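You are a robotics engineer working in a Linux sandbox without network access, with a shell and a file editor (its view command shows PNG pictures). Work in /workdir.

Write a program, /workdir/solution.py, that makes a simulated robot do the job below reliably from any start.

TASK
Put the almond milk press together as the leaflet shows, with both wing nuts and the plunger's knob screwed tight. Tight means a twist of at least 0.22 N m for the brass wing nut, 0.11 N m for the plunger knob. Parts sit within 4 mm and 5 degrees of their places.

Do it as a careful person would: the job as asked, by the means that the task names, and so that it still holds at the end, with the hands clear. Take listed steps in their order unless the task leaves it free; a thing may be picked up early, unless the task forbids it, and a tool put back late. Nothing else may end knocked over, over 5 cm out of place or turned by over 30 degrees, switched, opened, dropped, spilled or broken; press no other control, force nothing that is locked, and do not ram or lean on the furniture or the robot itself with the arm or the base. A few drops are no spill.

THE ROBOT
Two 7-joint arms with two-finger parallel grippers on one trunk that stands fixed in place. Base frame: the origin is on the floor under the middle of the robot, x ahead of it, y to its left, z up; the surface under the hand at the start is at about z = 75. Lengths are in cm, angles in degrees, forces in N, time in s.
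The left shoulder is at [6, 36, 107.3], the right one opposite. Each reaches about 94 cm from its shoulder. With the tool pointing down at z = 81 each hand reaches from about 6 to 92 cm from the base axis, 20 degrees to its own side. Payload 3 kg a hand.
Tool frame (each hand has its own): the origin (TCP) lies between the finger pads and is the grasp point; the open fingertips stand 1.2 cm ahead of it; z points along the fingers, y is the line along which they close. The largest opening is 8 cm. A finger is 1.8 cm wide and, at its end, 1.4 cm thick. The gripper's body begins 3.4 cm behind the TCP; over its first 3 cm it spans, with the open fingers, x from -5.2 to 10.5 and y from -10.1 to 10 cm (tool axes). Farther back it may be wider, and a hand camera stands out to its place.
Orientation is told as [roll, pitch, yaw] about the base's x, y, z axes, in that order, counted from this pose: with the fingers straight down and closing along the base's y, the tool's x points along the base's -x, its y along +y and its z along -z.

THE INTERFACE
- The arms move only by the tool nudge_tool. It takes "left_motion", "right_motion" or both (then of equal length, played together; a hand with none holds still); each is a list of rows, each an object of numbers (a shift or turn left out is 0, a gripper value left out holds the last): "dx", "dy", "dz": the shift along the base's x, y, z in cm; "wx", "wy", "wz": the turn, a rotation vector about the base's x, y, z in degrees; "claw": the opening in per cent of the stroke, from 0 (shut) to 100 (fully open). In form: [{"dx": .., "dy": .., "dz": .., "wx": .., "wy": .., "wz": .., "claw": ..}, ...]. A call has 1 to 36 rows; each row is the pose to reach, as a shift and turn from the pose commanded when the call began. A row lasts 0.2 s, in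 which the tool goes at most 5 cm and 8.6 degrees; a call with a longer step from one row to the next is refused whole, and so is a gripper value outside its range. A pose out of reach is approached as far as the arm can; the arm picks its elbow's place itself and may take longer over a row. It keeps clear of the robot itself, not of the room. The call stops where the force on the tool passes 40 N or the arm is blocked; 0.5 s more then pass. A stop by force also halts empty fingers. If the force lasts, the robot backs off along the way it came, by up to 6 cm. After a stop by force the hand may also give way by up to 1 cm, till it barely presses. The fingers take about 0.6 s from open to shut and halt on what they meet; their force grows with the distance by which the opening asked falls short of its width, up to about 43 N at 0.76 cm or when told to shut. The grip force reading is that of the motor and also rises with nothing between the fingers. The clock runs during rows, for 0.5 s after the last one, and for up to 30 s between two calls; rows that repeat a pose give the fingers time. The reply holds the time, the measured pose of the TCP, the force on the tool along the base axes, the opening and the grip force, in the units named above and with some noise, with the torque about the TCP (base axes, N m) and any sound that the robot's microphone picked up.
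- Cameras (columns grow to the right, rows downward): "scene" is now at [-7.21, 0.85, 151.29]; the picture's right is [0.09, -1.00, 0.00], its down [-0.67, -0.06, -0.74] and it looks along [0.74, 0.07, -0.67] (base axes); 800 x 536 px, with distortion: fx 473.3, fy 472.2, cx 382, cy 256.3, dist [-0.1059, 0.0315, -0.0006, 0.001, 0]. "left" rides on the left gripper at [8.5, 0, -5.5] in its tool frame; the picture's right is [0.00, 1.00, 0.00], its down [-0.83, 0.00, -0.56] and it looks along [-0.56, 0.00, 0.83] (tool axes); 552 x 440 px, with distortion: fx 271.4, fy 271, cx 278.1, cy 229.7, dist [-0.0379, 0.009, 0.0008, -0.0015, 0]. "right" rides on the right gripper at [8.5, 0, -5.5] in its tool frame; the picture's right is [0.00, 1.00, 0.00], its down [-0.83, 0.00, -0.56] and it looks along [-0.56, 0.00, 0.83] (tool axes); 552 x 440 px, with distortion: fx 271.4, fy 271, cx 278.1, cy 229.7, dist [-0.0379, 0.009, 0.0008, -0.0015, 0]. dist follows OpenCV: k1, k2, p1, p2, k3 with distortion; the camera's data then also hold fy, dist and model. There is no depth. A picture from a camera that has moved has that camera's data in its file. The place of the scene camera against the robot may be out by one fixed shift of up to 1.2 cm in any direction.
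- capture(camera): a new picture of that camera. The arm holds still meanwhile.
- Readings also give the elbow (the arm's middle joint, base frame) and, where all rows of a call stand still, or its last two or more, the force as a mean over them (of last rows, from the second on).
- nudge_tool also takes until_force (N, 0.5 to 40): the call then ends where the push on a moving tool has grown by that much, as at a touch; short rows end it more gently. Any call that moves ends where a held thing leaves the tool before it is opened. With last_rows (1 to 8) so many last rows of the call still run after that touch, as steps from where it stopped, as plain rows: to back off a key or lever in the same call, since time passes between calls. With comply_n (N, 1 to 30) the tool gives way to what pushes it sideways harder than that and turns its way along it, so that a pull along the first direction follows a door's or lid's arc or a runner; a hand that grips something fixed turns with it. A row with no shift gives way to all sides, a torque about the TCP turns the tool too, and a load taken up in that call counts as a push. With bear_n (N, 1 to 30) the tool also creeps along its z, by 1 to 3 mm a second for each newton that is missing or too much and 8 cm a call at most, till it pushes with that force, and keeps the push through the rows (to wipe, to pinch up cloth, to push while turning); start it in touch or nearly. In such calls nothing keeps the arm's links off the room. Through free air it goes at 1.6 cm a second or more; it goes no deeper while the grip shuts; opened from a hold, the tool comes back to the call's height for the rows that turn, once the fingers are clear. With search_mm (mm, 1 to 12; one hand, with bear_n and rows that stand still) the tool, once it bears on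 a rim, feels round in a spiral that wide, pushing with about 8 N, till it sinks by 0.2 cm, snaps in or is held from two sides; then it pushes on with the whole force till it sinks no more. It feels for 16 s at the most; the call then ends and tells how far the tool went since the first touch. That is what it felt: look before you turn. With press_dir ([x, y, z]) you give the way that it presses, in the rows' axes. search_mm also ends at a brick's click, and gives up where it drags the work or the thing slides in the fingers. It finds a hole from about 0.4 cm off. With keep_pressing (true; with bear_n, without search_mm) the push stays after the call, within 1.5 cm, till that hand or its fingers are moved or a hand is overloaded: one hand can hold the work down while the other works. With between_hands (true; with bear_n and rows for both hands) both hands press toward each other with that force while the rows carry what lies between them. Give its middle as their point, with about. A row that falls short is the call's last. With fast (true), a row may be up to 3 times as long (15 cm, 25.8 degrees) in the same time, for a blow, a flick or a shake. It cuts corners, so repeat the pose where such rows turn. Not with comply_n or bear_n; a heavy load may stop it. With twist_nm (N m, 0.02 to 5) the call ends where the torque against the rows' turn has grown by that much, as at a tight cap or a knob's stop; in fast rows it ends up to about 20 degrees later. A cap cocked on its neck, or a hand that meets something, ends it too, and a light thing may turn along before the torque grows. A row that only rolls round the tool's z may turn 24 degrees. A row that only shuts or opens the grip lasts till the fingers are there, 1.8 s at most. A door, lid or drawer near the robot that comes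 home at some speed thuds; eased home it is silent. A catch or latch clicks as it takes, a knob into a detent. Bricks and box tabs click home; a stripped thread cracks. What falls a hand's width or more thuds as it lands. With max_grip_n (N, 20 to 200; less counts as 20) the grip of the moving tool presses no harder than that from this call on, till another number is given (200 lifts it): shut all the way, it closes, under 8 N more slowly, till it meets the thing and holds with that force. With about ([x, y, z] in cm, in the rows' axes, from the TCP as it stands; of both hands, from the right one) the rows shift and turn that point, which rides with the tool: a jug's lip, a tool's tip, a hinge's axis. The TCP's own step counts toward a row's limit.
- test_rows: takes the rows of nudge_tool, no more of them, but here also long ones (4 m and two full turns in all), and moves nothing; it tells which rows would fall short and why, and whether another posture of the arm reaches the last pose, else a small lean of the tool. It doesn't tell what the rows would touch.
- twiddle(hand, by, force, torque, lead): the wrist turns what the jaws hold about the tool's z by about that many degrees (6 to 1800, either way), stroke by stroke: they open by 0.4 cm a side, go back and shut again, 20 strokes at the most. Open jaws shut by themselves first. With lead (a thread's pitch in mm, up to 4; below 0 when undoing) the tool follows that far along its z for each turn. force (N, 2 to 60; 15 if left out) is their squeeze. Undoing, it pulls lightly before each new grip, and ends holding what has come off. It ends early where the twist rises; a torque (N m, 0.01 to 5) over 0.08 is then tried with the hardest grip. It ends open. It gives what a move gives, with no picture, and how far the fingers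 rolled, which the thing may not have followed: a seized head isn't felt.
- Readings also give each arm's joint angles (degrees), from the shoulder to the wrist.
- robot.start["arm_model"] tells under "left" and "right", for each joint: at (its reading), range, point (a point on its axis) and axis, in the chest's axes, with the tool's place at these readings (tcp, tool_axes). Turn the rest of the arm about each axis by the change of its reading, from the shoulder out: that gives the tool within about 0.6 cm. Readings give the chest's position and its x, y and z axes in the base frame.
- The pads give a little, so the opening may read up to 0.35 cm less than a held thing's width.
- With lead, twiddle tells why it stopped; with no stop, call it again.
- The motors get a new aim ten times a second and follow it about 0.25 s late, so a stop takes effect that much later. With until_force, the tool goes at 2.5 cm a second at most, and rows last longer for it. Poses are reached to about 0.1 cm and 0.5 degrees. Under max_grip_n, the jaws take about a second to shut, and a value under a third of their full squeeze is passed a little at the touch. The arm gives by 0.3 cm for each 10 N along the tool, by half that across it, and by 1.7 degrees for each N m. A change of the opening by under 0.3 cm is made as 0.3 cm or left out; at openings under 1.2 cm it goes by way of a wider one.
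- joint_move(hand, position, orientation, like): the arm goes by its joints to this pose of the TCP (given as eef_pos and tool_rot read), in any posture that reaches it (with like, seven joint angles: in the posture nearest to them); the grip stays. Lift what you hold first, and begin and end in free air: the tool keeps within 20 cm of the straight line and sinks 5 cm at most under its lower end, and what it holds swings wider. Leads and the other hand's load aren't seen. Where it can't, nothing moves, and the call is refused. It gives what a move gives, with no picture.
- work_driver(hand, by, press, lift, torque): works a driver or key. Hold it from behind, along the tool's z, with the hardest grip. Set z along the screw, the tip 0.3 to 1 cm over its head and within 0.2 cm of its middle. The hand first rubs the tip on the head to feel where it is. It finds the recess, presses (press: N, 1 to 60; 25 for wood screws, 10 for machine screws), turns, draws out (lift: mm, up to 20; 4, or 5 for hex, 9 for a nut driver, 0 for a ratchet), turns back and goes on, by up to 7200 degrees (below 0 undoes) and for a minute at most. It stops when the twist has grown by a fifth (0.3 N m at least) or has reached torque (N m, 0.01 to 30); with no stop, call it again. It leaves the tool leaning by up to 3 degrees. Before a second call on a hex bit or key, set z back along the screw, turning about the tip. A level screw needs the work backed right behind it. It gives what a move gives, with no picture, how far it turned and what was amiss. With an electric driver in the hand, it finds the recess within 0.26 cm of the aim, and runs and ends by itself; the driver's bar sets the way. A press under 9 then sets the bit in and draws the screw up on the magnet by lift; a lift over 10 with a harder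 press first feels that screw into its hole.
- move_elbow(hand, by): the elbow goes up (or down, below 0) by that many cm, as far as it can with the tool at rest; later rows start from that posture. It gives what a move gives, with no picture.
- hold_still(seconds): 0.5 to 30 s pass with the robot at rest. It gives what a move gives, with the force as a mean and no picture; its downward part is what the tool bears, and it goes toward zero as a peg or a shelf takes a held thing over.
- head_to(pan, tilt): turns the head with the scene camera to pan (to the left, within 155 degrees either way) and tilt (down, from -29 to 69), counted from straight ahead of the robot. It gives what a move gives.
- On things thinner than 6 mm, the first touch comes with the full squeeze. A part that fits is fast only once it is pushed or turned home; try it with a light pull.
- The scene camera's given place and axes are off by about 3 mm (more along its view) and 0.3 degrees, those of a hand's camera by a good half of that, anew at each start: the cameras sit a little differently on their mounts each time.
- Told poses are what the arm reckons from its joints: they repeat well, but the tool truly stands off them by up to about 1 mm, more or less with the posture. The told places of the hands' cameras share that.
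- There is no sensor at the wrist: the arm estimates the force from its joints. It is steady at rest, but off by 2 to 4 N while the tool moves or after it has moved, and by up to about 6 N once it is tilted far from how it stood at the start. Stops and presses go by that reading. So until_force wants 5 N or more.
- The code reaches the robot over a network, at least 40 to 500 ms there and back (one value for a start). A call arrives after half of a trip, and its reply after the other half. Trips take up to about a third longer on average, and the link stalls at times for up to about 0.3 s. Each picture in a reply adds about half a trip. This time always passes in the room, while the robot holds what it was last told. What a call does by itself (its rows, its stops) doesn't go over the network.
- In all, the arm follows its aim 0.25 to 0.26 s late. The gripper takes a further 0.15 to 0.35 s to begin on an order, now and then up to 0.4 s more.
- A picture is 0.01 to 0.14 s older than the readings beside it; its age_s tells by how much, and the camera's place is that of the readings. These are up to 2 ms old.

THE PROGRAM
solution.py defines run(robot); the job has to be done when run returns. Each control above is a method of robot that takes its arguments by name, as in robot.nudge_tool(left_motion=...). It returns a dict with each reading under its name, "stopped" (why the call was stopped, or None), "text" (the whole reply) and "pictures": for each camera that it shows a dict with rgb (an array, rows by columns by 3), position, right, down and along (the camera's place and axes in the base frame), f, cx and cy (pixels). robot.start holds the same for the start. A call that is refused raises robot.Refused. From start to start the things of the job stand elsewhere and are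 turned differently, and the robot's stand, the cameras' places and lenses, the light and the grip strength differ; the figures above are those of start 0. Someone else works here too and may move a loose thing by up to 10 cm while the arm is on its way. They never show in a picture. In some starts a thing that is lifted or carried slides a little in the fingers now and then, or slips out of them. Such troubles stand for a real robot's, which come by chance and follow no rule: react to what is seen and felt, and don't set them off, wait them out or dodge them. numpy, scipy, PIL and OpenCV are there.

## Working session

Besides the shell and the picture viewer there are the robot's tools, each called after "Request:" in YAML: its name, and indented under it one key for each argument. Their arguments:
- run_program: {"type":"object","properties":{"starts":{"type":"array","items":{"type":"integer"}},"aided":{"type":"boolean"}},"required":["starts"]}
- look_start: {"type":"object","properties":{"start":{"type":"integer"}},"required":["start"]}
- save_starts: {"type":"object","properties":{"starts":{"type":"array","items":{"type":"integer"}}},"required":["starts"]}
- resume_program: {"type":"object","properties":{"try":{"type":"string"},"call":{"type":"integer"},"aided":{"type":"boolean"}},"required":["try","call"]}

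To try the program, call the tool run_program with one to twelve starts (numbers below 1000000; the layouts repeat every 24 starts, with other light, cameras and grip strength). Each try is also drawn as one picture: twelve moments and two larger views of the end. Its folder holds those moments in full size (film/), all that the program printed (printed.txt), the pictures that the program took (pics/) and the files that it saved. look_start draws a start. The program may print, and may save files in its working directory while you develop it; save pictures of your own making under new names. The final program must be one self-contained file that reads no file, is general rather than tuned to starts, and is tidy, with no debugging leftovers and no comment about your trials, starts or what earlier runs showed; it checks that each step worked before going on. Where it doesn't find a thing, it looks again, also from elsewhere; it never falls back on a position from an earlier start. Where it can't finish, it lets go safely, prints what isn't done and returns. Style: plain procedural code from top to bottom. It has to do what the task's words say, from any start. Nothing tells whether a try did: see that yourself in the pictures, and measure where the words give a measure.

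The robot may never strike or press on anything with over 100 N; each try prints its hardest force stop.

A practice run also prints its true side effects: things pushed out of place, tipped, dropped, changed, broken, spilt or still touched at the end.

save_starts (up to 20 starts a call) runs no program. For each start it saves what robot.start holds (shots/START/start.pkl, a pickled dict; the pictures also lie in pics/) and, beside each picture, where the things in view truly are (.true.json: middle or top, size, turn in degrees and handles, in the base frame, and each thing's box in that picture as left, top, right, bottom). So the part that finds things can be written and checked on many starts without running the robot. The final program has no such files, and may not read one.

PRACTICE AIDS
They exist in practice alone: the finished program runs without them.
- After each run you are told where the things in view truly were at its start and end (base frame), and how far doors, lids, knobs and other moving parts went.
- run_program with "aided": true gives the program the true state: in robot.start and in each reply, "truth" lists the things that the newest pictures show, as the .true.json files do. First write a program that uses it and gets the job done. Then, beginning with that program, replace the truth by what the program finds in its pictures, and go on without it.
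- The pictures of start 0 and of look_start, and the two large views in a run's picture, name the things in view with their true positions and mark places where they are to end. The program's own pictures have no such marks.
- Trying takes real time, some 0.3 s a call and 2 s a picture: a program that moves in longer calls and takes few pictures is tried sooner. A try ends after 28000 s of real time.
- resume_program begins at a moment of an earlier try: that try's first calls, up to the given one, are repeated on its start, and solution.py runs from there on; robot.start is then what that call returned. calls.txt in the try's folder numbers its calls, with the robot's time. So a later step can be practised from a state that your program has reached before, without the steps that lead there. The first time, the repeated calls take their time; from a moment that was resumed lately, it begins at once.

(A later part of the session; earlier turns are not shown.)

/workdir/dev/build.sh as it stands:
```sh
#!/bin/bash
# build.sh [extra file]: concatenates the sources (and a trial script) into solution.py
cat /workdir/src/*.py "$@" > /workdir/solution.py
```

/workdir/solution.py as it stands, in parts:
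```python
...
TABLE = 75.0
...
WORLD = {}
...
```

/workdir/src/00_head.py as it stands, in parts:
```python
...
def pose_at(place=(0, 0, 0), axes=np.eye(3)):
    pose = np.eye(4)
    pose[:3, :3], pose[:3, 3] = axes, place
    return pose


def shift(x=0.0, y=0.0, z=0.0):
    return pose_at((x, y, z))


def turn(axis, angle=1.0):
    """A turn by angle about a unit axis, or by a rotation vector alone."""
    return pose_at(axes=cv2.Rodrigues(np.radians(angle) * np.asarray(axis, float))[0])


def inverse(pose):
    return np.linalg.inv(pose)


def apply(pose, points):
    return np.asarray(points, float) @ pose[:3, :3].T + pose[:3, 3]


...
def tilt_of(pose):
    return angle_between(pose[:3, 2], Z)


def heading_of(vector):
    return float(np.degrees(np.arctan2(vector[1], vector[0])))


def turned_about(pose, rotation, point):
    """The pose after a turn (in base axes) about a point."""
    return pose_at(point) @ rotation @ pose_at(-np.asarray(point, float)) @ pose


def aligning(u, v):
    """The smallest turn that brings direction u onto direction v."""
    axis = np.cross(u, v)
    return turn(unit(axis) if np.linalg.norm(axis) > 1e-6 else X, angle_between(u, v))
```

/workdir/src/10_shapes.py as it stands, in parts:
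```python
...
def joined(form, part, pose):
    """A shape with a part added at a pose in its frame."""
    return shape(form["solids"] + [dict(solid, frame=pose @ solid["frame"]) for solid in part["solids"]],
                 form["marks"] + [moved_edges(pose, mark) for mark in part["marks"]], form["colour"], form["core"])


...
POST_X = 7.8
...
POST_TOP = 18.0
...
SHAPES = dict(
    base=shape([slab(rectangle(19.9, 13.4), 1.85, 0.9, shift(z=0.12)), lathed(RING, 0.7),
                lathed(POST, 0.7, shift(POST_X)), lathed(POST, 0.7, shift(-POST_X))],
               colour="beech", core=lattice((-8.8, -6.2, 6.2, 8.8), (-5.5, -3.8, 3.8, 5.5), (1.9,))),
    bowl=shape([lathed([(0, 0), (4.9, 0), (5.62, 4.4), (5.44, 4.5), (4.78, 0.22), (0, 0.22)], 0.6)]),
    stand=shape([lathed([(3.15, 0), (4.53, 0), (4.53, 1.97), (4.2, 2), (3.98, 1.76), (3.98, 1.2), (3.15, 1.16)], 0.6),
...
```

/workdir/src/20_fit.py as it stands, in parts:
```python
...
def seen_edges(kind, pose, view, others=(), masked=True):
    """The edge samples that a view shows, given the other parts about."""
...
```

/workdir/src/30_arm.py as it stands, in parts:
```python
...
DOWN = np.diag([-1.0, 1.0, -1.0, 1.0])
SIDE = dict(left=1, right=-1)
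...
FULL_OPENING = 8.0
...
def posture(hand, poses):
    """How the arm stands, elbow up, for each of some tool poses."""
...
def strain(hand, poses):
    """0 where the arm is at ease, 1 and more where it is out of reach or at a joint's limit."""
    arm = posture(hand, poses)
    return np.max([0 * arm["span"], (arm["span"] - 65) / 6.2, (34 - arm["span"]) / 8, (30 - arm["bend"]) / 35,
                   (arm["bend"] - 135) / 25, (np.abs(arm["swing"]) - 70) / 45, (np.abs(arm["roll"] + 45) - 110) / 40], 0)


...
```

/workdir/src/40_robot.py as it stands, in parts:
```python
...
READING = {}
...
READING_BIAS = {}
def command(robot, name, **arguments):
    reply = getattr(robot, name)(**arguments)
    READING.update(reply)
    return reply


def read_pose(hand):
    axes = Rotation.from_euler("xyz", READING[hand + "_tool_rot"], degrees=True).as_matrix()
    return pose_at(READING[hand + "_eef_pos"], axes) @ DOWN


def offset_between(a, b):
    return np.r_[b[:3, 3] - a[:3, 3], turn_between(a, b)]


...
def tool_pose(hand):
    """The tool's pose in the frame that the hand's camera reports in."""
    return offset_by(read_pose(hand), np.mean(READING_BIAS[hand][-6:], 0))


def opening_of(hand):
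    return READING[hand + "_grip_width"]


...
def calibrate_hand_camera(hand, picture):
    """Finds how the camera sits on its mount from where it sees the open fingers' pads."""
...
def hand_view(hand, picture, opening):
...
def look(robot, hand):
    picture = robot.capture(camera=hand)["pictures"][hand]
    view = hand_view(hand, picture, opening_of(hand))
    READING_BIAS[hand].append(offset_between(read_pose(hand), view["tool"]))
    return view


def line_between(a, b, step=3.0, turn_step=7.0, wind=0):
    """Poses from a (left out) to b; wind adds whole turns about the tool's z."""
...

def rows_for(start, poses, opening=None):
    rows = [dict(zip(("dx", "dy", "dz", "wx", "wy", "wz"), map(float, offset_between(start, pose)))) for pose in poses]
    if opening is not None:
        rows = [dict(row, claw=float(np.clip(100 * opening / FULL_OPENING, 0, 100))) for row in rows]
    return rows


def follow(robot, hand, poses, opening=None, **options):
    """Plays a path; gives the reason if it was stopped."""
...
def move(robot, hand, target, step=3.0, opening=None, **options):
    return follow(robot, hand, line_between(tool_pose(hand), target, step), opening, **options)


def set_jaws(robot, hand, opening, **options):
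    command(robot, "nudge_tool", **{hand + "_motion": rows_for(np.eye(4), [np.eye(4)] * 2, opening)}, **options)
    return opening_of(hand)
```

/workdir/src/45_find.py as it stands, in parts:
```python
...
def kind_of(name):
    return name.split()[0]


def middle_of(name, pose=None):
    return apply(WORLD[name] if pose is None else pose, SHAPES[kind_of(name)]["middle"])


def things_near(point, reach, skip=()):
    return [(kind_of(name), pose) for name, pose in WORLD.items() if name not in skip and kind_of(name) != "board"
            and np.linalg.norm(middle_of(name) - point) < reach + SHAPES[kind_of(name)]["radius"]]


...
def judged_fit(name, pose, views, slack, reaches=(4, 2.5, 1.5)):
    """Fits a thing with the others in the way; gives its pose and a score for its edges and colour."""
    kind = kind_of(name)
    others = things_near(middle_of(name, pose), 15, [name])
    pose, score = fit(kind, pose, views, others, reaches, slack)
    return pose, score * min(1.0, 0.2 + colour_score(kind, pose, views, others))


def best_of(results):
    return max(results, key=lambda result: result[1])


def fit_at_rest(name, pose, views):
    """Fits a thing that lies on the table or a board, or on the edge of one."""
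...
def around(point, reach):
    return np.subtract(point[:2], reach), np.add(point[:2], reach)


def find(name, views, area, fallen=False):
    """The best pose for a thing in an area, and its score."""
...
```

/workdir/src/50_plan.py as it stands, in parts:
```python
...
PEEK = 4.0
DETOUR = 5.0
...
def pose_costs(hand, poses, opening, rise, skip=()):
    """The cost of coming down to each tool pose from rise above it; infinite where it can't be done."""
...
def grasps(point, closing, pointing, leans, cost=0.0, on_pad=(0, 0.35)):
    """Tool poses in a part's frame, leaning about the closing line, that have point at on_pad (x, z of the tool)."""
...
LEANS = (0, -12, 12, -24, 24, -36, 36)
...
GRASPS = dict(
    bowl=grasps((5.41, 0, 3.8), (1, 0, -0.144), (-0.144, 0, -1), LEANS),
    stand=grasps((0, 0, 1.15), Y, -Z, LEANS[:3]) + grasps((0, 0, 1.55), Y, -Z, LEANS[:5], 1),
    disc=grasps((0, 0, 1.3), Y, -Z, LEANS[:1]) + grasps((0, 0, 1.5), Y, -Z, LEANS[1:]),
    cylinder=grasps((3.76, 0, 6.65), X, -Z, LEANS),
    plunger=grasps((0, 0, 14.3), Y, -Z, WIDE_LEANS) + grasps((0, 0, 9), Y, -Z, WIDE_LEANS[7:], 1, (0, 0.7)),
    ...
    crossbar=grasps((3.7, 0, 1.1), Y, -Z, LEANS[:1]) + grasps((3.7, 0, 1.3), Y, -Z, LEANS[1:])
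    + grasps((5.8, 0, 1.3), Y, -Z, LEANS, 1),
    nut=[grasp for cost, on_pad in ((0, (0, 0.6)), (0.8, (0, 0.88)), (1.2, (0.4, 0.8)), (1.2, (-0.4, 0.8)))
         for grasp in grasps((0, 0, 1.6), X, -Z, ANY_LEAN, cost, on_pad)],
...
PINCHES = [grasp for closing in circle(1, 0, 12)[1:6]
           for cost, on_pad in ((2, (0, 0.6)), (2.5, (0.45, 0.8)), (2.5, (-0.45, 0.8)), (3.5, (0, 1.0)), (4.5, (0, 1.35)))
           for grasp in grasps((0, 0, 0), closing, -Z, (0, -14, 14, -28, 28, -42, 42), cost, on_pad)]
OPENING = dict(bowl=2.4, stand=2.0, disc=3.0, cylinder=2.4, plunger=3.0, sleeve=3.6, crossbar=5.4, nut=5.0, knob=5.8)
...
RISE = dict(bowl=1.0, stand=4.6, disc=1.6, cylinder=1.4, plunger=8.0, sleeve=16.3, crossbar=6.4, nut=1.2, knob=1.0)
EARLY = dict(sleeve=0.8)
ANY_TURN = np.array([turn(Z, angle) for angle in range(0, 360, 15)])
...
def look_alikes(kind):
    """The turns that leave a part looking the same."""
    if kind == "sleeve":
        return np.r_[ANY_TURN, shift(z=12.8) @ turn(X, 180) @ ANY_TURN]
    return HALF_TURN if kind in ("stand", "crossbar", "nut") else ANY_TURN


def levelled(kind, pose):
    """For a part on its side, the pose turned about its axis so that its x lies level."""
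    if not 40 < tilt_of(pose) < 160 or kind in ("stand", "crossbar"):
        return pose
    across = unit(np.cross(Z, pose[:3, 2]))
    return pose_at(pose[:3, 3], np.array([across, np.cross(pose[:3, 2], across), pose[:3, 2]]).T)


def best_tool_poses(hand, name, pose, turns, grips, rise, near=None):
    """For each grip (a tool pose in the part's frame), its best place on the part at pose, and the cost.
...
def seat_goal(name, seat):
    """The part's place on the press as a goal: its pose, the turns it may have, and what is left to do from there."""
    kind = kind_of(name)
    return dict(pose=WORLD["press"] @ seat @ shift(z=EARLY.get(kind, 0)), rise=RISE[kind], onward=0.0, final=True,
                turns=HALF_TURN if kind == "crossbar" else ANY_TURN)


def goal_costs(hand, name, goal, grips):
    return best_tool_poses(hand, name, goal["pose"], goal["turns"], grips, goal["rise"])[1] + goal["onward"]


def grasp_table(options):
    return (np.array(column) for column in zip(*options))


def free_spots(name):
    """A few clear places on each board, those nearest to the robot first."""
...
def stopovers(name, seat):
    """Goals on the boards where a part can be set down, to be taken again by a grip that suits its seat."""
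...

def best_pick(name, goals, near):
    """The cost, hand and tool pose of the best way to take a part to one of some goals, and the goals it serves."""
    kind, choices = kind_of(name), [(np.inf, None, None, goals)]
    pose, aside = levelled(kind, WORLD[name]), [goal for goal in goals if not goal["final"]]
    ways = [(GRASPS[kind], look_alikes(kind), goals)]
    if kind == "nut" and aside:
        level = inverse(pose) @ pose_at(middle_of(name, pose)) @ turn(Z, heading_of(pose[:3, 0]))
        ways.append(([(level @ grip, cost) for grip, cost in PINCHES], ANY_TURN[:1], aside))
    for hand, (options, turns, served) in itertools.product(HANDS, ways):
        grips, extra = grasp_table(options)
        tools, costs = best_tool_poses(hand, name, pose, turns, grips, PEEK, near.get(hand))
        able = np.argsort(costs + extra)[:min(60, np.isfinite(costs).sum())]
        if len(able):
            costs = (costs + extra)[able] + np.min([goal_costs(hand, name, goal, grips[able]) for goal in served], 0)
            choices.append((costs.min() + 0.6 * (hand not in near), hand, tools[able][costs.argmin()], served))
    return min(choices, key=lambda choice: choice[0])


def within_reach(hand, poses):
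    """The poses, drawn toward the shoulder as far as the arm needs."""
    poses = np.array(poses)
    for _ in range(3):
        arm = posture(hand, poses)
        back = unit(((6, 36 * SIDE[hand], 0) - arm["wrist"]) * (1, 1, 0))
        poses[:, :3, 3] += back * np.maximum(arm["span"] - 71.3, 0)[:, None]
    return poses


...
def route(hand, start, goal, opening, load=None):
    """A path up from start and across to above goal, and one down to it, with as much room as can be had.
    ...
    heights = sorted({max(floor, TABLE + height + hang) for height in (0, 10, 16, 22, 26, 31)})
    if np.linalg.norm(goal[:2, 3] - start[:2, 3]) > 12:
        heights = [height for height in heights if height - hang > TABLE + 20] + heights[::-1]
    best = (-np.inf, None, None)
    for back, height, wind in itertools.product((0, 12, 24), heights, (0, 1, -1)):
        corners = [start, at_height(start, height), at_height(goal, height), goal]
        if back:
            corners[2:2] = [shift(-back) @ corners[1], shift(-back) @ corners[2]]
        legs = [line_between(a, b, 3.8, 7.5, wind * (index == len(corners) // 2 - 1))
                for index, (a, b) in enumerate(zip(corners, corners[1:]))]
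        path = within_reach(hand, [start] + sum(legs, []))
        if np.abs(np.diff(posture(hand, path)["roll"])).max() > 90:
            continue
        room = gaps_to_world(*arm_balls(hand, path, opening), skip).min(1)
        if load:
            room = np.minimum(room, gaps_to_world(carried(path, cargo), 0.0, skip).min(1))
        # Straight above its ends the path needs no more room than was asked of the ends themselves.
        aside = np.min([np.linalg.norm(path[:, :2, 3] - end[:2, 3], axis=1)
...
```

View /workdir/pics/a.png

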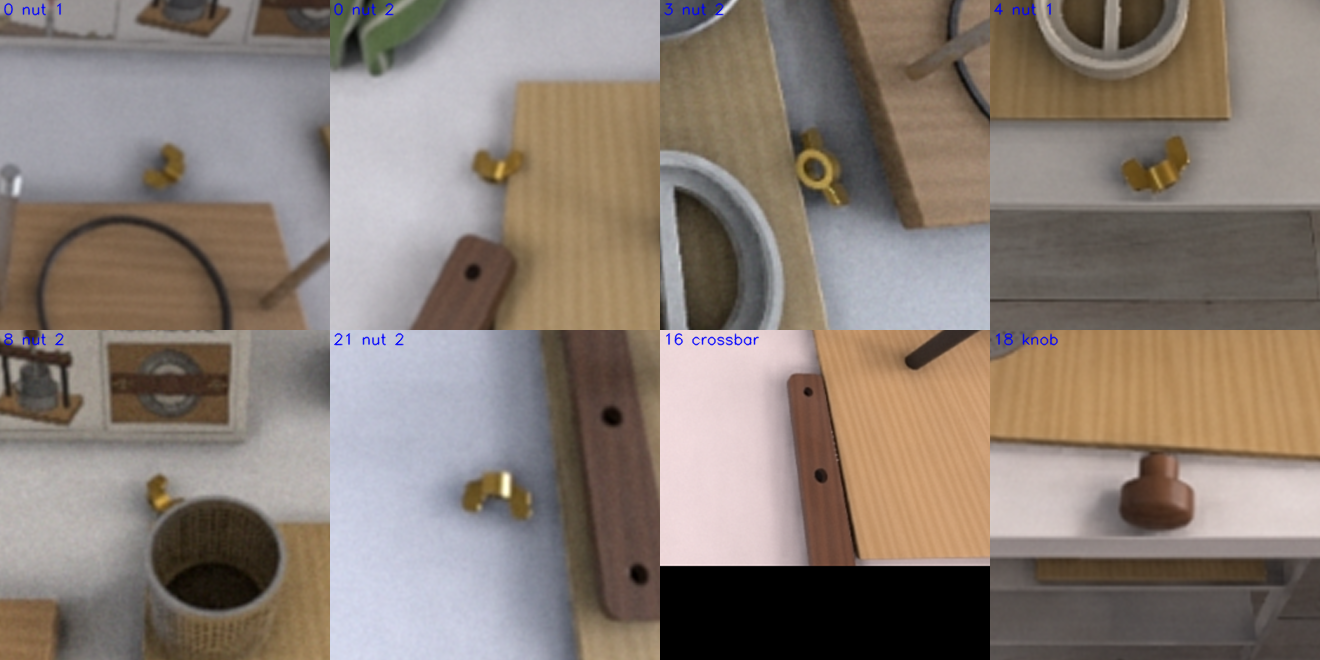

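```bash
cd /workdir && python3 - <<'E'
p='/workdir/src/50_plan.py'; s=open(p).read()
s=s.replace('''    + grasps((5.8, 0, 1.3), Y, -Z, LEANS, 1),
''','''    + grasps((5.8, 0, 1.3), Y, -Z, LEANS, 1) + grasps((8, 0, 1.3), Y, -Z, LEANS, 3)
    + grasps((3.7, 0, 1.97), Y, -Z, LEANS[:1], 4),
''')
a=s.index('def best_pick'); b=s.index('def within_reach')
s=s[:a]+'''def ways_to_take(name, hand, pinch=False, near=None):
    """The best grips (in the part's frame) on a part as it lies, their tool poses and their costs."""
    kind = kind_of(name)
    pose = levelled(kind, WORLD[name])
    grips, extra = grasp_table(PINCHES if pinch else GRASPS[kind])
    if pinch:
        grips = inverse(pose) @ pose_at(middle_of(name, pose)) @ turn(Z, heading_of(pose[:3, 0])) @ grips
    tools, costs = best_tool_poses(hand, name, pose, ANY_TURN[:1] if pinch else look_alikes(kind), grips, PEEK, near)
    able = np.argsort(costs + extra)[:min(60, np.isfinite(costs).sum())]
    return grips[able], tools[able], (costs + extra)[able]


def best_pick(name, goals, near):
    """The cost, hand and tool pose of the best way to take a part to one of some goals, and the goals it serves."""
    choices, aside = [(np.inf, None, None, goals)], [goal for goal in goals if not goal["final"]]
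    for hand, pinch in itertools.product(HANDS, (False, True) if aside and kind_of(name) == "nut" else (False,)):
        grips, tools, costs = ways_to_take(name, hand, pinch, near.get(hand))
        served = aside if pinch else goals
        if len(grips) and served:
            costs = costs + np.min([goal_costs(hand, name, goal, grips) for goal in served], 0)
            choices.append((costs.min() + 0.6 * (hand not in near), hand, tools[costs.argmin()], served))
    return min(choices, key=lambda choice: choice[0])


def taking_cost(name):
    return min(ways_to_take(name, hand, pinch)[2].min(initial=np.inf)
               for hand in HANDS for pinch in {False, kind_of(name) == "nut"})


def stroke_middle(hand, place):
    """The tool pose, pointing down at a place, that leaves the wrist the most room to turn both ways."""
    poses = pose_at(place) @ np.array([turn(Z, heading) for heading in range(0, 360, 5)]) @ DOWN
    return poses[np.abs(posture(hand, poses)["roll"] + 45).argmin()]


def turning_hand(place):
    """The hand that reaches a place from above more easily, and its strain there."""
    arms = {hand: stroke_middle(hand, place)[None] for hand in HANDS}
    hand = min(HANDS, key=lambda hand: posture(hand, arms[hand])["span"][0])
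    return hand, strain(hand, arms[hand])[0]


'''+s[b:]
s=s.replace('''wind * (index == len(corners) // 2 - 1))
''','''wind * (index == len(corners) // 2 - 1)) + [b]
''')
open(p,'w').write(s)
p='/workdir/src/40_robot.py'; s=open(p).read()
s=s.replace('''def set_jaws(''','''def is_near(a, b, distance, angle):
    offset = offset_between(a, b)
    return np.linalg.norm(offset[:3]) < distance and np.linalg.norm(offset[3:]) < angle


def move_exactly(robot, hand, target):
    """Moves, and makes up for what the arm fell short; tells whether it got there."""
    for _ in range(3):
        if is_near(tool_pose(hand), target, 0.035, 0.2):
            break
        if move(robot, hand, target, 2.0):
            return False
    return is_near(tool_pose(hand), target, 0.2, 1.0)


def feel_down(robot, hand, depth, step=0.3):
    """Lowers the tool by depth, or till it meets something; gives how far it fell short."""
    start = tool_pose(hand)
    move(robot, hand, shift(z=-depth) @ start, step, until_force=6)
    return depth - (start[2, 3] - tool_pose(hand)[2, 3])


def rise(robot, hand, height, step=1.5):
    return move(robot, hand, shift(z=height) @ tool_pose(hand), step)


def set_jaws(''')
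open(p,'w').write(s)
E
cat > src/60_track.py <<'E'


# ---------------------------------------------------------------- keeping track of things

PARTS = ("bowl", "stand", "disc", "cylinder", "plunger", "sleeve 1", "sleeve 2", "crossbar", "nut 1", "nut 2", "knob")
SEARCH_ORDER = ("press", "leaflet", "board 1", "board 2", "sleeve 1", "sleeve 2", "crossbar", "bowl", "cylinder",
                "plunger", "stand", "disc", "knob", "nut 1", "nut 2")
SURVEY_HEIGHT = 108.0
SURVEY_STOPS = ((52, 42, -14), (72, 42, -14), (72, 14, -42), (52, 14, -42))
PARKED = {hand: shift(40, 46 * SIDE[hand], 110) @ DOWN for hand in HANDS}

# A fit counts from the score SEEN on, and is beyond doubt from SURE on.
SEEN, SURE = 0.25, 0.42

# The part in the hand: its name, the hand, and its pose in the tool's frame.
LOAD = {}


class Stuck(Exception):
    """The job can't go on."""


def holds_something(hand):
    return opening_of(hand) > 0.15


def cross_over(robot, hand, goal, opening=None):
    """Takes the hand to above a goal; gives the path down to it, or None if it didn't get there."""
    other = HANDS[hand == "left"]
    if goal is not PARKED[hand] and not is_near(tool_pose(other), PARKED[other], 5, 20):
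        travel(robot, other, PARKED[other])
    load = (LOAD["name"], LOAD["grip"]) if LOAD.get("hand") == hand else None
    spare, across, down = route(hand, tool_pose(hand), goal, opening or opening_of(hand), load)
    if spare < -2 or follow(robot, hand, across, opening):
        return None
    return line_between(tool_pose(hand), down[-1]) if is_near(tool_pose(hand), across[-1], 4, 15) else None


def travel(robot, hand, goal, opening=None):
    down = cross_over(robot, hand, goal, opening)
    return down is not None and not follow(robot, hand, down)


def survey(robot, offset=(0, 0)):
    """Pictures of the whole table, from both hands."""
    views = []
    for x, *sides in SURVEY_STOPS:
        targets = [shift(x + offset[0], y + offset[1], SURVEY_HEIGHT) @ DOWN for y in sides]
        offsets = [offset_between(tool_pose(hand), target) for hand, target in zip(HANDS, targets)]
        count = int(np.max(np.linalg.norm(np.reshape(offsets, (2, 2, 3)), axis=2) / (4.5, 8))) + 1
        command(robot, "nudge_tool", **{hand + "_motion": [row_of(offset * (row + 1) / count) for row in range(count)]
                                        for hand, offset in zip(HANDS, offsets)})
        views += [look(robot, hand) for hand in HANDS]
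    return views


def search_area(name):
    if name == "press":
        return (45, -32), (92, 32)
    press = WORLD["press"][:3, 3]
    if kind_of(name) == "board":
        return around(press + (0, 30 if name == "board 1" else -30, 0), 12)
    return around(press + (20, 0, 0), 12) if name == "leaflet" else around(press - (2, 0, 0), (24, 68))


def find_everything(robot, views):
    for offset in ((0, 0), (6, 5), (-6, -5)):
        views = views + survey(robot, offset)
        for name in SEARCH_ORDER:
            if name not in WORLD and (name == "press" or "press" in WORLD):
                pose, score = find(name, views, search_area(name), fallen=any(offset))
                if score > SEEN:
                    WORLD[name] = pose
        if len(WORLD) == len(SEARCH_ORDER):
            return
    raise Stuck("could not find: " + ", ".join(name for name in SEARCH_ORDER if name not in WORLD))


def note(name, pose):
    """Notes where a thing is. The press is kept the way round that it was."""
    if name == "press" and pose[:3, 0] @ WORLD[name][:3, 0] < 0:
        pose = pose @ turn(Z, 180)
    WORLD[name] = pose


def look_from_above(robot, hand, place, height):
    """A view of a place from a height, or None if the hand can't get there."""
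    target = within_reach(hand, [shift(place[0] - 6, place[1], height) @ DOWN])[0]
    return look(robot, hand) if travel(robot, hand, target) else None


def search(robot, name):
    """Finds a thing that isn't where it was: first nearby, then on the whole table."""
    last = middle_of(name)
    hand = LOAD.get("hand", HANDS[int(last[1] < 0)])
    WORLD[name] = shift(z=0 if name == "press" else -50) @ WORLD[name]
    height = SURVEY_HEIGHT + 8 * bool(LOAD)
    views = [view for side in (-9, 9) if (view := look_from_above(robot, hand, last + side * Y, height))]
    best = find(name, views, around(last, 17), fallen=True) if views else (None, 0.0)
    if best[1] < SURE and not LOAD:
        for hand in HANDS:
            travel(robot, hand, PARKED[hand])
        best = best_of([best, find(name, survey(robot), search_area(name), fallen=True)])
    if best[1] < SEEN:
        raise Stuck(f"the {name} is lost")
    note(name, best[0])


def is_shown(name, view):
    """Whether a view shows enough of a thing to judge it by."""
    kind, eye = kind_of(name), view["pose"][:3, 3]
    if np.linalg.norm(middle_of(name) - eye) > (36 if kind == "nut" else 48):
        return False
    shown = seen_edges(kind, WORLD[name], view, things_near(middle_of(name), 25, [name]))
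    return len(shown) > (0.2 if name == "press" else 0.6) * len(seen_edges(kind, WORLD[name], view, masked=False))


def notice_changes(view, skip=()):
    """Follows the things that a view shows to have been moved; gives their names."""
    moved = []
    for name in ("press", *PARTS):
        if name in WORLD and name not in skip and is_shown(name, view):
            if fit_at_rest(name, WORLD[name], [view])[1] < SEEN:
                pose, score = find(name, [view], around(middle_of(name), 12))
                if score > SURE:
                    note(name, pose)
                    moved.append(name)
    return moved


def locate(name, views):
    """Measures a loose part in near views; tells whether they show it."""
    results = [fit_at_rest(name, WORLD[name], views)]
    if kind_of(name) == "nut" or results[0][1] < SURE:
        results.append(find(name, views, around(middle_of(name), 2.5), fallen=True))
    if best_of(results)[1] < SEEN + 0.05:
        results.append(find(name, views[-1:], around(middle_of(name), 12), fallen=True))
        if results[-1][1] < SURE:
            return False
    note(name, best_of(results)[0])
    return True


def locate_press(view):
    """Measures the press in a view; tells whether the view shows it."""
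    pose, score = fit_at_rest("press", WORLD["press"], [view])
    if score > SEEN:
        note("press", pose)
    return score > SEEN


def measure_load(view):
    """Measures how the part sits in the fingers; tells whether the view shows it."""
    name, tool = LOAD["name"], view["tool"]
    expected, loose = tool @ LOAD["grip"], (0.5, 0.5, 0.5, 6, 6, 6)
    pose, score = judged_fit(name, expected, [view], loose, (8, 5, 3, 2, 1.5))
    if score < SURE + 0.08:
        slips = [shift(x, 0, z) @ turn(Y, angle) for x, z in ((0, 0), (0, 0.7), (0.5, 0), (-0.5, 0))
                 for angle in (0, 6, -6, 15, -15, 28, -28)]
        pose, score = best_of([(pose, score)] + [judged_fit(name, tool @ slip @ LOAD["grip"], [view], loose, (8, 5, 3, 1.5))
                                                 for slip in slips[1:]])
    # One view tells distance poorly, so a part that hasn't clearly slid keeps the height that it should have.
    sunk = (middle_of(name, expected) - middle_of(name, pose))[2]
    if abs(sunk) < 0.15:
        ray = middle_of(name, pose) - view["pose"][:3, 3]
        pose = judged_fit(name, shift(*ray * sunk / ray[2]) @ pose, [view], (0.5, 0.5, 0.003, 6, 6, 6), (2, 1.5))[0]
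    if score > SEEN:
        LOAD["grip"] = inverse(tool) @ pose
    WORLD[name] = tool @ LOAD["grip"]
    return score > SEEN
E
cat > src/70_job.py <<'E'


# ---------------------------------------------------------------- taking parts and putting them in

# The height over the table at which each part comes to rest; for nuts and knob, before they are screwed on.
SEAT_HEIGHT = dict(bowl=2.2, stand=2.6, disc=3.8, cylinder=4.0, plunger=4.0, sleeve=2.2, crossbar=15.0, nut=17.35, knob=20.4)
SITS_IN = dict(disc="stand", cylinder="stand", plunger="cylinder", knob="crossbar")

# The parts that are built in, with their poses in the frame of the press.
BUILT = {}


def seat_of(name):
    """A part's place in the frame of the press. Of two alike, the one further left takes the left post."""
    kind = kind_of(name)
    if kind not in ("sleeve", "nut"):
        return shift(*BUILT.get(SITS_IN.get(kind), np.eye(4))[:2, 3], SEAT_HEIGHT[kind])
    twin = kind + (" 2" if name.endswith("1") else " 1")
    side = -BUILT[twin][0, 3] if twin in BUILT else (WORLD[name][1, 3] - WORLD[twin][1, 3]) * WORLD["press"][1, 0]
    return shift(np.copysign(POST_X, side), 0, SEAT_HEIGHT[kind])


def look_closely(robot, name):
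    """Measures a part from above, from two sides."""
    place, hand = middle_of(name), HANDS[int(middle_of(name)[1] < 0)]
    views = [view for side in (-6, 6) if (view := look_from_above(robot, hand, place + side * Y, TABLE + 24))]
    if not views or not locate(name, views):
        search(robot, name)


def get_ready(robot, name, seat, aside):
    """Brings an open hand over a part and measures the part; gives the hand, its grasp and the goals that this serves."""
    near, spare_goals, measured = {}, None, False
    for _ in range(8):
        goals = [] if aside else [seat_goal(name, seat)]
        cost, hand, tool, served = best_pick(name, goals, near)
        if cost > DETOUR + 4:
            spare_goals = stopovers(name, seat) if spare_goals is None else spare_goals
            cost, hand, tool, served = best_pick(name, goals + spare_goals, near)
        if hand is None:
            look_closely(robot, name)
            measured = False
            continue
        above = shift(z=PEEK) @ tool
        if measured and hand in near and is_near(tool_pose(hand), above, 2, 15):
            return hand, tool, served
        near, measured = {hand: above}, False
        down = cross_over(robot, hand, above, OPENING[kind_of(name)])
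        if down is None:
            continue
        views = [look(robot, hand)]
        if notice_changes(views[0]):
            spare_goals = None
            continue
        if len(down) > 1:
            if follow(robot, hand, down):
                continue
            views.append(look(robot, hand))
        measured = locate(name, views if kind_of(name) in ("nut", "knob") else views[-1:])
        if not measured:
            search(robot, name)
    raise Stuck(f"found no way to take the {name}")


def take(robot, name, seat, aside):
    """Picks a part up; gives the goals that its grip serves, or None if the grasp failed."""
    hand, tool, goals = get_ready(robot, name, seat, aside)
    if not move_exactly(robot, hand, shift(z=1.0 + 0.6 * PEEK) @ tool):
        return None
    if feel_down(robot, hand, 1.0 + 0.6 * PEEK, 0.4) > 0.4:
        rise(robot, hand, PEEK)
        return None
    set_jaws(robot, hand, 0)
    if not holds_something(hand):
        set_jaws(robot, hand, OPENING[kind_of(name)])
        rise(robot, hand, PEEK)
        return None
    if kind_of(name) == "sleeve" and tilt_of(WORLD[name]) < 10:
        WORLD["peg " + name] = WORLD[name]
    LOAD.update(name=name, hand=hand, grip=inverse(tool_pose(hand)) @ WORLD[name])
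    rise(robot, hand, PEEK, 0.8)
    if holds_something(hand):
        measure_load(look(robot, hand))
    return goals


def still_held():
    """Whether the part is still in the fingers; if not, it is taken to be under where it was last."""
    if LOAD and not holds_something(LOAD["hand"]):
        WORLD[LOAD["name"]] = tool_pose(LOAD["hand"]) @ LOAD["grip"]
        LOAD.clear()
    return bool(LOAD)


def let_go(robot):
    name, hand = LOAD["name"], LOAD["hand"]
    WORLD[name] = tool_pose(hand) @ LOAD["grip"]
    LOAD.clear()
    set_jaws(robot, hand, OPENING[kind_of(name)])
    rise(robot, hand, PEEK)


def best_goal(goals):
    """Of some goals, the one that suits the grip best, and the tool pose there; or None."""
    name, hand, choices = LOAD["name"], LOAD["hand"], [(np.inf, None, None)]
    for goal in goals:
        turns = goal["turns"]
        if tilt_of(goal["pose"]) > 40:
            turns = [inverse(goal["pose"]) @ turned_about(goal["pose"], turn(goal["pose"][:3, 2], angle), goal["pose"][:3, 3])
                     for angle in range(0, 360, 15 if kind_of(name) == "knob" else 180)]
        tools, costs = best_tool_poses(hand, name, goal["pose"], np.array(turns), inverse(LOAD["grip"])[None], goal["rise"])
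        choices.append((costs[0] + goal["onward"], goal, tools[0]))
    return min(choices, key=lambda choice: choice[0])[1:]


def set_aside(robot, tool):
    """Sets the held part down on a board."""
    hand = LOAD["hand"]
    if travel(robot, hand, shift(z=2.5) @ tool) and still_held():
        feel_down(robot, hand, 3.2, 0.2)
        let_go(robot)


def tool_for(seat):
    """The tool pose, nearest to the present one, that has the held part in its seat."""
    part, place = tool_pose(LOAD["hand"]) @ LOAD["grip"], WORLD["press"] @ seat
    if LOAD["name"] == "crossbar":
        axes = place @ turn(Z, 180 * (part[:3, 0] @ place[:3, 0] < 0))
    else:
        axes = aligning(part[:3, 2], Z) @ part
    return pose_at(place[:3, 3], axes[:3, :3]) @ inverse(LOAD["grip"])


def hover(robot, seat, tool):
    """Brings the held part over its seat, looking at both from high up first; tells whether it got there."""
    name, hand = LOAD["name"], LOAD["hand"]
    above = shift(z=RISE[kind_of(name)]) @ tool
    # The crossbar would hide the press from the camera, so it stops beside it.
    beside = 6 * np.copysign(1, -tool[0, 1]) * tool[:3, 1] * (name == "crossbar")
    down = cross_over(robot, hand, shift(*beside) @ above)
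    if down is None or not still_held():
        return False
    view = look(robot, hand)
    measure_load(view)
    if notice_changes(view, [name]):
        return False
    if not locate_press(view):
        search(robot, "press")
        return False
    target = shift(z=RISE[kind_of(name)] + EARLY.get(kind_of(name), 0)) @ tool_for(seat)
    if not is_near(target, above, 1.5, 8):
        return False
    stopped = follow(robot, hand, line_between(tool_pose(hand), shift(z=0.8) @ target, 2.0))
    return not stopped and feel_down(robot, hand, 0.8) < 0.3 and still_held()


def insert(robot, seat):
    """Lines the hovering part up by sight and lowers it; tells whether it went all the way down."""
    name, hand = LOAD["name"], LOAD["hand"]
    height, early = RISE[kind_of(name)], EARLY.get(kind_of(name), 0)
    for _ in range(3):
        view = look(robot, hand)
        if not measure_load(view):
            return False
        if name != "crossbar":
            locate_press(view)
        target = shift(z=height + early) @ tool_for(seat)
        lined_up = is_near(view["tool"], target, 0.5, 3)
        if not move_exactly(robot, hand, target) or lined_up:
            break
    floor = target[2, 3] - height
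    for attempt in range(4):
        feel_down(robot, hand, tool_pose(hand)[2, 3] - floor + 0.3, 0.3 if height < 5 else 0.45)
        if tool_pose(hand)[2, 3] - floor < 0.2 or not holds_something(hand):
            return True
        if attempt < 3:
            command(robot, "nudge_tool", **{hand + "_motion": [{"dx": 0}] * 3}, bear_n=10, search_mm=2, press_dir=[0, 0, -1])
    rise(robot, hand, target[2, 3] - tool_pose(hand)[2, 3])
    return False


def check_seated(robot, hand, name, seat):
    """Looks at a part that was just let go; tells whether it sits in its place."""
    view = look(robot, hand)
    locate_press(view)
    place = WORLD["press"] @ seat
    upright = pose_at(place[:3, 3], (aligning(WORLD[name][:3, 2], Z) @ WORLD[name])[:3, :3])
    pose, score = judged_fit(name, upright, [view], (0.5, 0.5, 0.02, 3, 3, 10), (6, 4, 2.5, 1.5))
    WORLD[name] = pose
    return score > SEEN and tilt_of(pose) < (8 if kind_of(name) in ("nut", "knob") else 3.5) and \
        np.linalg.norm(pose[:3, 3] - place[:3, 3]) < 0.4


def carry(robot, name, seat, aside=False):
    """Takes a part once, to its seat or else to a board; tells whether it is seated."""
    goals = take(robot, name, seat, aside)
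    hand = LOAD.get("hand")
    for attempt in range(7):
        if not still_held():
            break
        goal, tool = best_goal([seat_goal(name, seat) if goal["final"] else goal for goal in goals])
        if goal is None or attempt == 4:
            goals = stopovers(name, seat)
        elif not goal["final"]:
            set_aside(robot, tool)
            if not LOAD:
                return False
        elif hover(robot, seat, tool) and insert(robot, seat):
            let_go(robot)
            return check_seated(robot, hand, name, seat)
    if LOAD:
        raise Stuck(f"the {name} could not be put down")
    if goals is not None:
        search(robot, name)
    return False


def join_to_press(name, seat):
    """From now on the part is looked for, and steered round, as a piece of the press."""
    local = inverse(WORLD["press"]) @ WORLD.pop(name)
    offset = np.clip(local[:2, 3] - seat[:2, 3], -0.3, 0.3) * (kind_of(name) not in ("sleeve", "crossbar", "nut", "knob"))
    BUILT[name] = shift(*offset) @ seat @ turn(Z, heading_of(local[:3, 0]) * (name != "crossbar"))
    SHAPES["press"] = joined(SHAPES["press"], SHAPES[kind_of(name)], BUILT[name])


def build_in(robot, name):
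    kind, seat = kind_of(name), seat_of(name)
    for _ in range(7):
        if carry(robot, name, seat) and (kind not in SCREWED or screw_on(robot, name, seat)):
            join_to_press(name, shift(z=-SCREWED.get(kind, 0)) @ seat)
            return
    raise Stuck(f"the {name} would not go into its place")


def clear_ahead(robot):
    """Moves small parts away that would be hard to reach beside the finished press."""
    for name in [name for name in ("nut 1", "nut 2", "knob") if name in WORLD]:
        if np.linalg.norm(middle_of(name)[:2] - WORLD["press"][:2, 3]) > 22:
            continue
        cost_now, world, press = taking_cost(name), dict(WORLD), SHAPES["press"]
        for other in PARTS[:PARTS.index("crossbar") + 1]:
            if other in world:
                sides = (-POST_X, POST_X) if kind_of(other) == "sleeve" else (0,)
                for x in sides:
                    SHAPES["press"] = joined(SHAPES["press"], SHAPES[kind_of(other)], shift(x, 0, SEAT_HEIGHT[kind_of(other)]))
                del WORLD[other]
        cost_then = taking_cost(name)
        WORLD.update(world)
        SHAPES["press"] = press
        if cost_then > max(cost_now + 1.5, 5):
            carry(robot, name, seat_of(name), aside=True)


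def draw_nearer(robot):
    """Draws the base toward the robot by its posts, if the hands could not turn the nuts and the knob where it stands."""
    def strain_at(press):
        return max(turning_hand(place)[1] for place in apply(press, [(POST_X, 0, 23), (-POST_X, 0, 23), (0, 0, 27)]))

    pull = next((pull for pull in (0, 2, 3) if strain_at(shift(-pull) @ WORLD["press"]) < 0.8), 4)
    wanted = shift(-pull) @ WORLD["press"]
    for x in (POST_X, -POST_X) if pull else ():
        top = (x, 0, POST_TOP - 1.8)
        hand = turning_hand(apply(WORLD["press"], top))[0]
        tools = pose_at(apply(WORLD["press"], top)) @ np.array([grip for grip, _ in grasps((0, 0, 0), X, -Z, LEANS)])
        costs = pose_costs(hand, tools, 3.0, PEEK)
        tool = tools[costs.argmin()]
        if np.isinf(costs.min()) or not travel(robot, hand, shift(z=PEEK) @ tool, 3.0) or not locate_press(look(robot, hand)):
            continue
        if move_exactly(robot, hand, shift(*(apply(WORLD["press"], top) - apply(tool, 0.35 * Z))) @ shift(z=PEEK) @ tool):
            if feel_down(robot, hand, PEEK, 0.5) < 0.4:
                set_jaws(robot, hand, 0)
                drawn = apply(wanted, top) - apply(WORLD["press"], top)
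                move(robot, hand, shift(*drawn) @ tool_pose(hand), 0.3, until_force=25)
                WORLD["press"] = shift(*drawn / 2) @ WORLD["press"]
            set_jaws(robot, hand, 3.0)
            rise(robot, hand, 2 * PEEK)
            pose, score = find("press", [look(robot, hand)], around(middle_of("press"), 5))
            note("press", pose) if score > SURE else search(robot, "press")
E
cat > src/80_screw.py <<'E'


# ---------------------------------------------------------------- screwing

PITCH = 0.125

# How far nuts and knob go down as they are screwed on.
SCREWED = dict(nut=0.75, knob=1.05)

FORK, FORK_HEIGHT, NUT_STROKE = 2.1, 1.6, 205
NUT_TORQUE = 0.42


def roll_rows(angle, row_angle, sink=0.0):
    count = int(np.ceil(abs(angle) / row_angle))
    return [{"wz": angle * part, "dz": -sink * part} for part in map(float, np.arange(1, count + 1) / count)]


def roll(robot, hand, angle, row_angle, sink=0.0, **options):
    """Turns the downward tool, clockwise if angle is below 0; tells whether it was stopped."""
    return bool(command(robot, "nudge_tool", **{hand + "_motion": roll_rows(angle, row_angle, sink)}, **options)["stopped"])


def twist_of(hand):
    return READING[hand + "_moment"][2]


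def turn_left(hand, end):
    """How far the tool has yet to turn clockwise to the heading of a pose."""
    return (heading_of(tool_pose(hand)[:3, 0]) - heading_of(end[:3, 0]) + 60) % 360 - 60


def measure_on_press(robot, hand, name, seat):
    """Measures a nut or the knob on its thread; tells whether it is there."""
    view = look(robot, hand)
    notice_changes(view, [name])
    locate_press(view)
    place = WORLD["press"] @ seat
    pose, score = best_of([judged_fit(name, place @ turn(Z, heading), [view], (0.03, 0.03, 0.3, 3, 3, 20), (6, 4, 2.5, 1.5))
                           for heading in range(0, 180 if kind_of(name) == "nut" else 1, 20)])
    if score > SEEN:
        WORLD[name] = pose
    return score > SEEN


def pull_nut_tight(robot, hand, idle):
    """Turns on in small steps, as single torque readings are rough; tells whether the nut holds against it."""
    twists = []
    while len(twists) < 13 and (len(twists) < 3 or np.mean(twists[-4:]) < NUT_TORQUE):
        roll(robot, hand, -2, 1)
        twists.append(twist_of(hand) - idle)
    return np.mean(twists[-6:]) > 0.7 * NUT_TORQUE


def turn_nut(robot, hand, name, middle):
    """Turns a nut with the nearly shut fingers as a fork round its wings, till it is tight; tells whether it is."""
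    end = turned_about(middle, turn(Z, -NUT_STROKE / 2), middle[:3, 3])
    wings = (heading_of(WORLD[name][:3, 0]) - heading_of(middle[:3, 0]) + 90) % 180 - 90
    roll(robot, hand, wings, 22)
    above = turned_about(middle, turn(Z, wings), middle[:3, 3])
    if not move_exactly(robot, hand, above) or feel_down(robot, hand, PEEK, 0.5) > 0.3:
        return False
    set_jaws(robot, hand, FORK)
    idle, tight = [], False
    for stroke in range(20):
        angle, fast = turn_left(hand, end), stroke < 8
        if angle > 5 and roll(robot, hand, -angle, 23 if fast else 6, PITCH * angle / 360 * 0.88, twist_nm=0.45 if fast else 0.3):
            tight = pull_nut_tight(robot, hand, np.sum(idle) / (len(idle) + 2))
            if tight:
                break
            continue
        idle.append(twist_of(hand))
        rows = roll_rows(NUT_STROKE - turn_left(hand, end), 23)
        command(robot, "nudge_tool", **{hand + "_motion": [{"claw": 62}, *rows, dict(rows[-1], claw=100 * FORK / FULL_OPENING)]})
    roll(robot, hand, 25, 8)
    return tight


KNOB_HEIGHT, KNOB_STROKE = 2.9, 250


def turn_knob(robot, hand, name, middle):
    """Turns the knob while pressing on it, so that the plunger doesn't turn along; tells whether it is tight."""
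    roll(robot, hand, KNOB_STROKE / 2, 22)
    start = turned_about(middle, turn(Z, KNOB_STROKE / 2), middle[:3, 3])
    if not move_exactly(robot, hand, start) or feel_down(robot, hand, PEEK, 0.5) > 0.3:
        return False
    height = tool_pose(hand)[2, 3]
    for stroke in range(16):
        set_jaws(robot, hand, 0)
        roll(robot, hand, -KNOB_STROKE, 12, bear_n=15 if stroke < 9 else 25)
        set_jaws(robot, hand, 5.4)
        height -= PITCH * KNOB_STROKE / 360 * (stroke < 11)
        roll(robot, hand, KNOB_STROKE, 23, tool_pose(hand)[2, 3] - height)
    return True


def screw_on(robot, name, seat):
    """Screws a nut or the knob down from where it was put on; tells whether it is down and tight."""
    kind = kind_of(name)
    over = seat[:3, 3] + (PEEK + (FORK_HEIGHT if kind == "nut" else KNOB_HEIGHT)) * Z
    for _ in range(3):
        hand = turning_hand(apply(WORLD["press"], over))[0]
        if not travel(robot, hand, stroke_middle(hand, apply(WORLD["press"], over)), OPENING[kind]):
            continue
        if not measure_on_press(robot, hand, name, seat):
            return False
        middle = stroke_middle(hand, apply(WORLD["press"], over))
        if not is_near(tool_pose(hand), middle, 1, 20) or not move_exactly(robot, hand, middle):
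            continue
        tight = (turn_nut if kind == "nut" else turn_knob)(robot, hand, name, middle)
        set_jaws(robot, hand, OPENING[kind])
        rise(robot, hand, middle[2, 3] - tool_pose(hand)[2, 3])
        if not measure_on_press(robot, hand, name, shift(z=-SCREWED[kind]) @ seat):
            return False
        if tight and WORLD[name][2, 3] < TABLE + SEAT_HEIGHT[kind] - SCREWED[kind] + 0.3:
            return True
    raise Stuck(f"the {name} could not be screwed tight")
E
cat > src/90_run.py <<'E'


# ---------------------------------------------------------------- the job

def wake_up(robot):
    """Measures the hands' cameras; gives the views of the start."""
    for table in (WORLD, BUILT, LOAD):
        table.clear()
    SHAPES["press"] = SHAPES["base"]
    READING.update(robot.start)
    views = []
    for hand in HANDS:
        picture = robot.start["pictures"][hand]
        calibrate_hand_camera(hand, picture)
        views.append(hand_view(hand, picture, opening_of(hand)))
        READING_BIAS[hand] = [offset_between(read_pose(hand), views[-1]["tool"])]
    return views


def clear_hands(robot):
    """Sets down what is still held, and takes both hands away from the table."""
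    if still_held():
        hand = LOAD["hand"]
        for spot in free_spots(LOAD["name"])[:1]:
            travel(robot, hand, shift(*(spot - middle_of(LOAD["name"], tool_pose(hand) @ LOAD["grip"])) * (1, 1, 0))
                   @ tool_pose(hand))
        feel_down(robot, hand, tool_pose(hand)[2, 3] - TABLE, 0.5)
        let_go(robot)
    for hand in HANDS if "leaflet" in WORLD else ():
        if not is_near(tool_pose(hand), PARKED[hand], 5, 20):
            travel(robot, hand, PARKED[hand])


def run(robot):
    try:
        find_everything(robot, wake_up(robot))
        draw_nearer(robot)
        for name in PARTS:
            if name in PARTS[:PARTS.index("crossbar") + 1]:
                clear_ahead(robot)
            build_in(robot, name)
        print("The press is put together.")
    except (Stuck, robot.Refused) as reason:
        print(f"Stopped: {reason}. Not done: {', '.join(name for name in PARTS if name not in BUILT)}.")
    clear_hands(robot)
E
python3 - <<'E'
p='/workdir/src/40_robot.py'; s=open(p).read()
s=s.replace('''def rows_for(start, poses, opening=None):
    rows = [dict(zip(("dx", "dy", "dz", "wx", "wy", "wz"), map(float, offset_between(start, pose)))) for pose in poses]
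''','''def row_of(offset):
    return dict(zip(("dx", "dy", "dz", "wx", "wy", "wz"), map(float, offset)))


def rows_for(start, poses, opening=None):
    rows = [row_of(offset_between(start, pose)) for pose in poses]
''')
open(p,'w').write(s)
E
head -c 1500 runs/016_start0/calls.txt; ls runs/016_start0 runs/016_start0/pics | head -30; grep -h -m3 "" runs/015_start6/printed.txt | cut -c1-300
```

```text
1 2.5 s nudge_tool
2 2.6 s capture
3 2.8 s capture
4 5.3 s nudge_tool
5 5.5 s capture
6 5.7 s capture
7 8.6 s nudge_tool
8 8.8 s capture
9 9.0 s capture
10 11.5 s nudge_tool
11 11.6 s capture
12 11.9 s capture
runs/016_start0:
calls.txt
film
film.png
fix.pkl
log.pkl
pics
printed.txt
solution.py

runs/016_start0/pics:
000_left.json
000_left.png
000_right.json
000_right.png
000_scene.json
000_scene.png
002_left.json
002_left.png
003_right.json
003_right.png
006_left.json
006_left.png
007_right.json
007_right.png
009_left.json
009_left.png
010_right.json
010_right.png
013_left.json
     nut [([70.2, 0.0, 90.8], -90.0, 0), ([70.2, -7.9, 93.3], 166.0, 0)] base [([70.1, -0.1, 84.0], -89.0, 0)] knob [] plunger [([70.2, -0.1, 87.4], -73.0, 0)]
[17.66]
at t 317.5 [70.13 -7.89 93.82] yaw 96.0 F [0.6, -1.0, -1.7] Mz -0.05 w 5.17 g 0.0  []
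```

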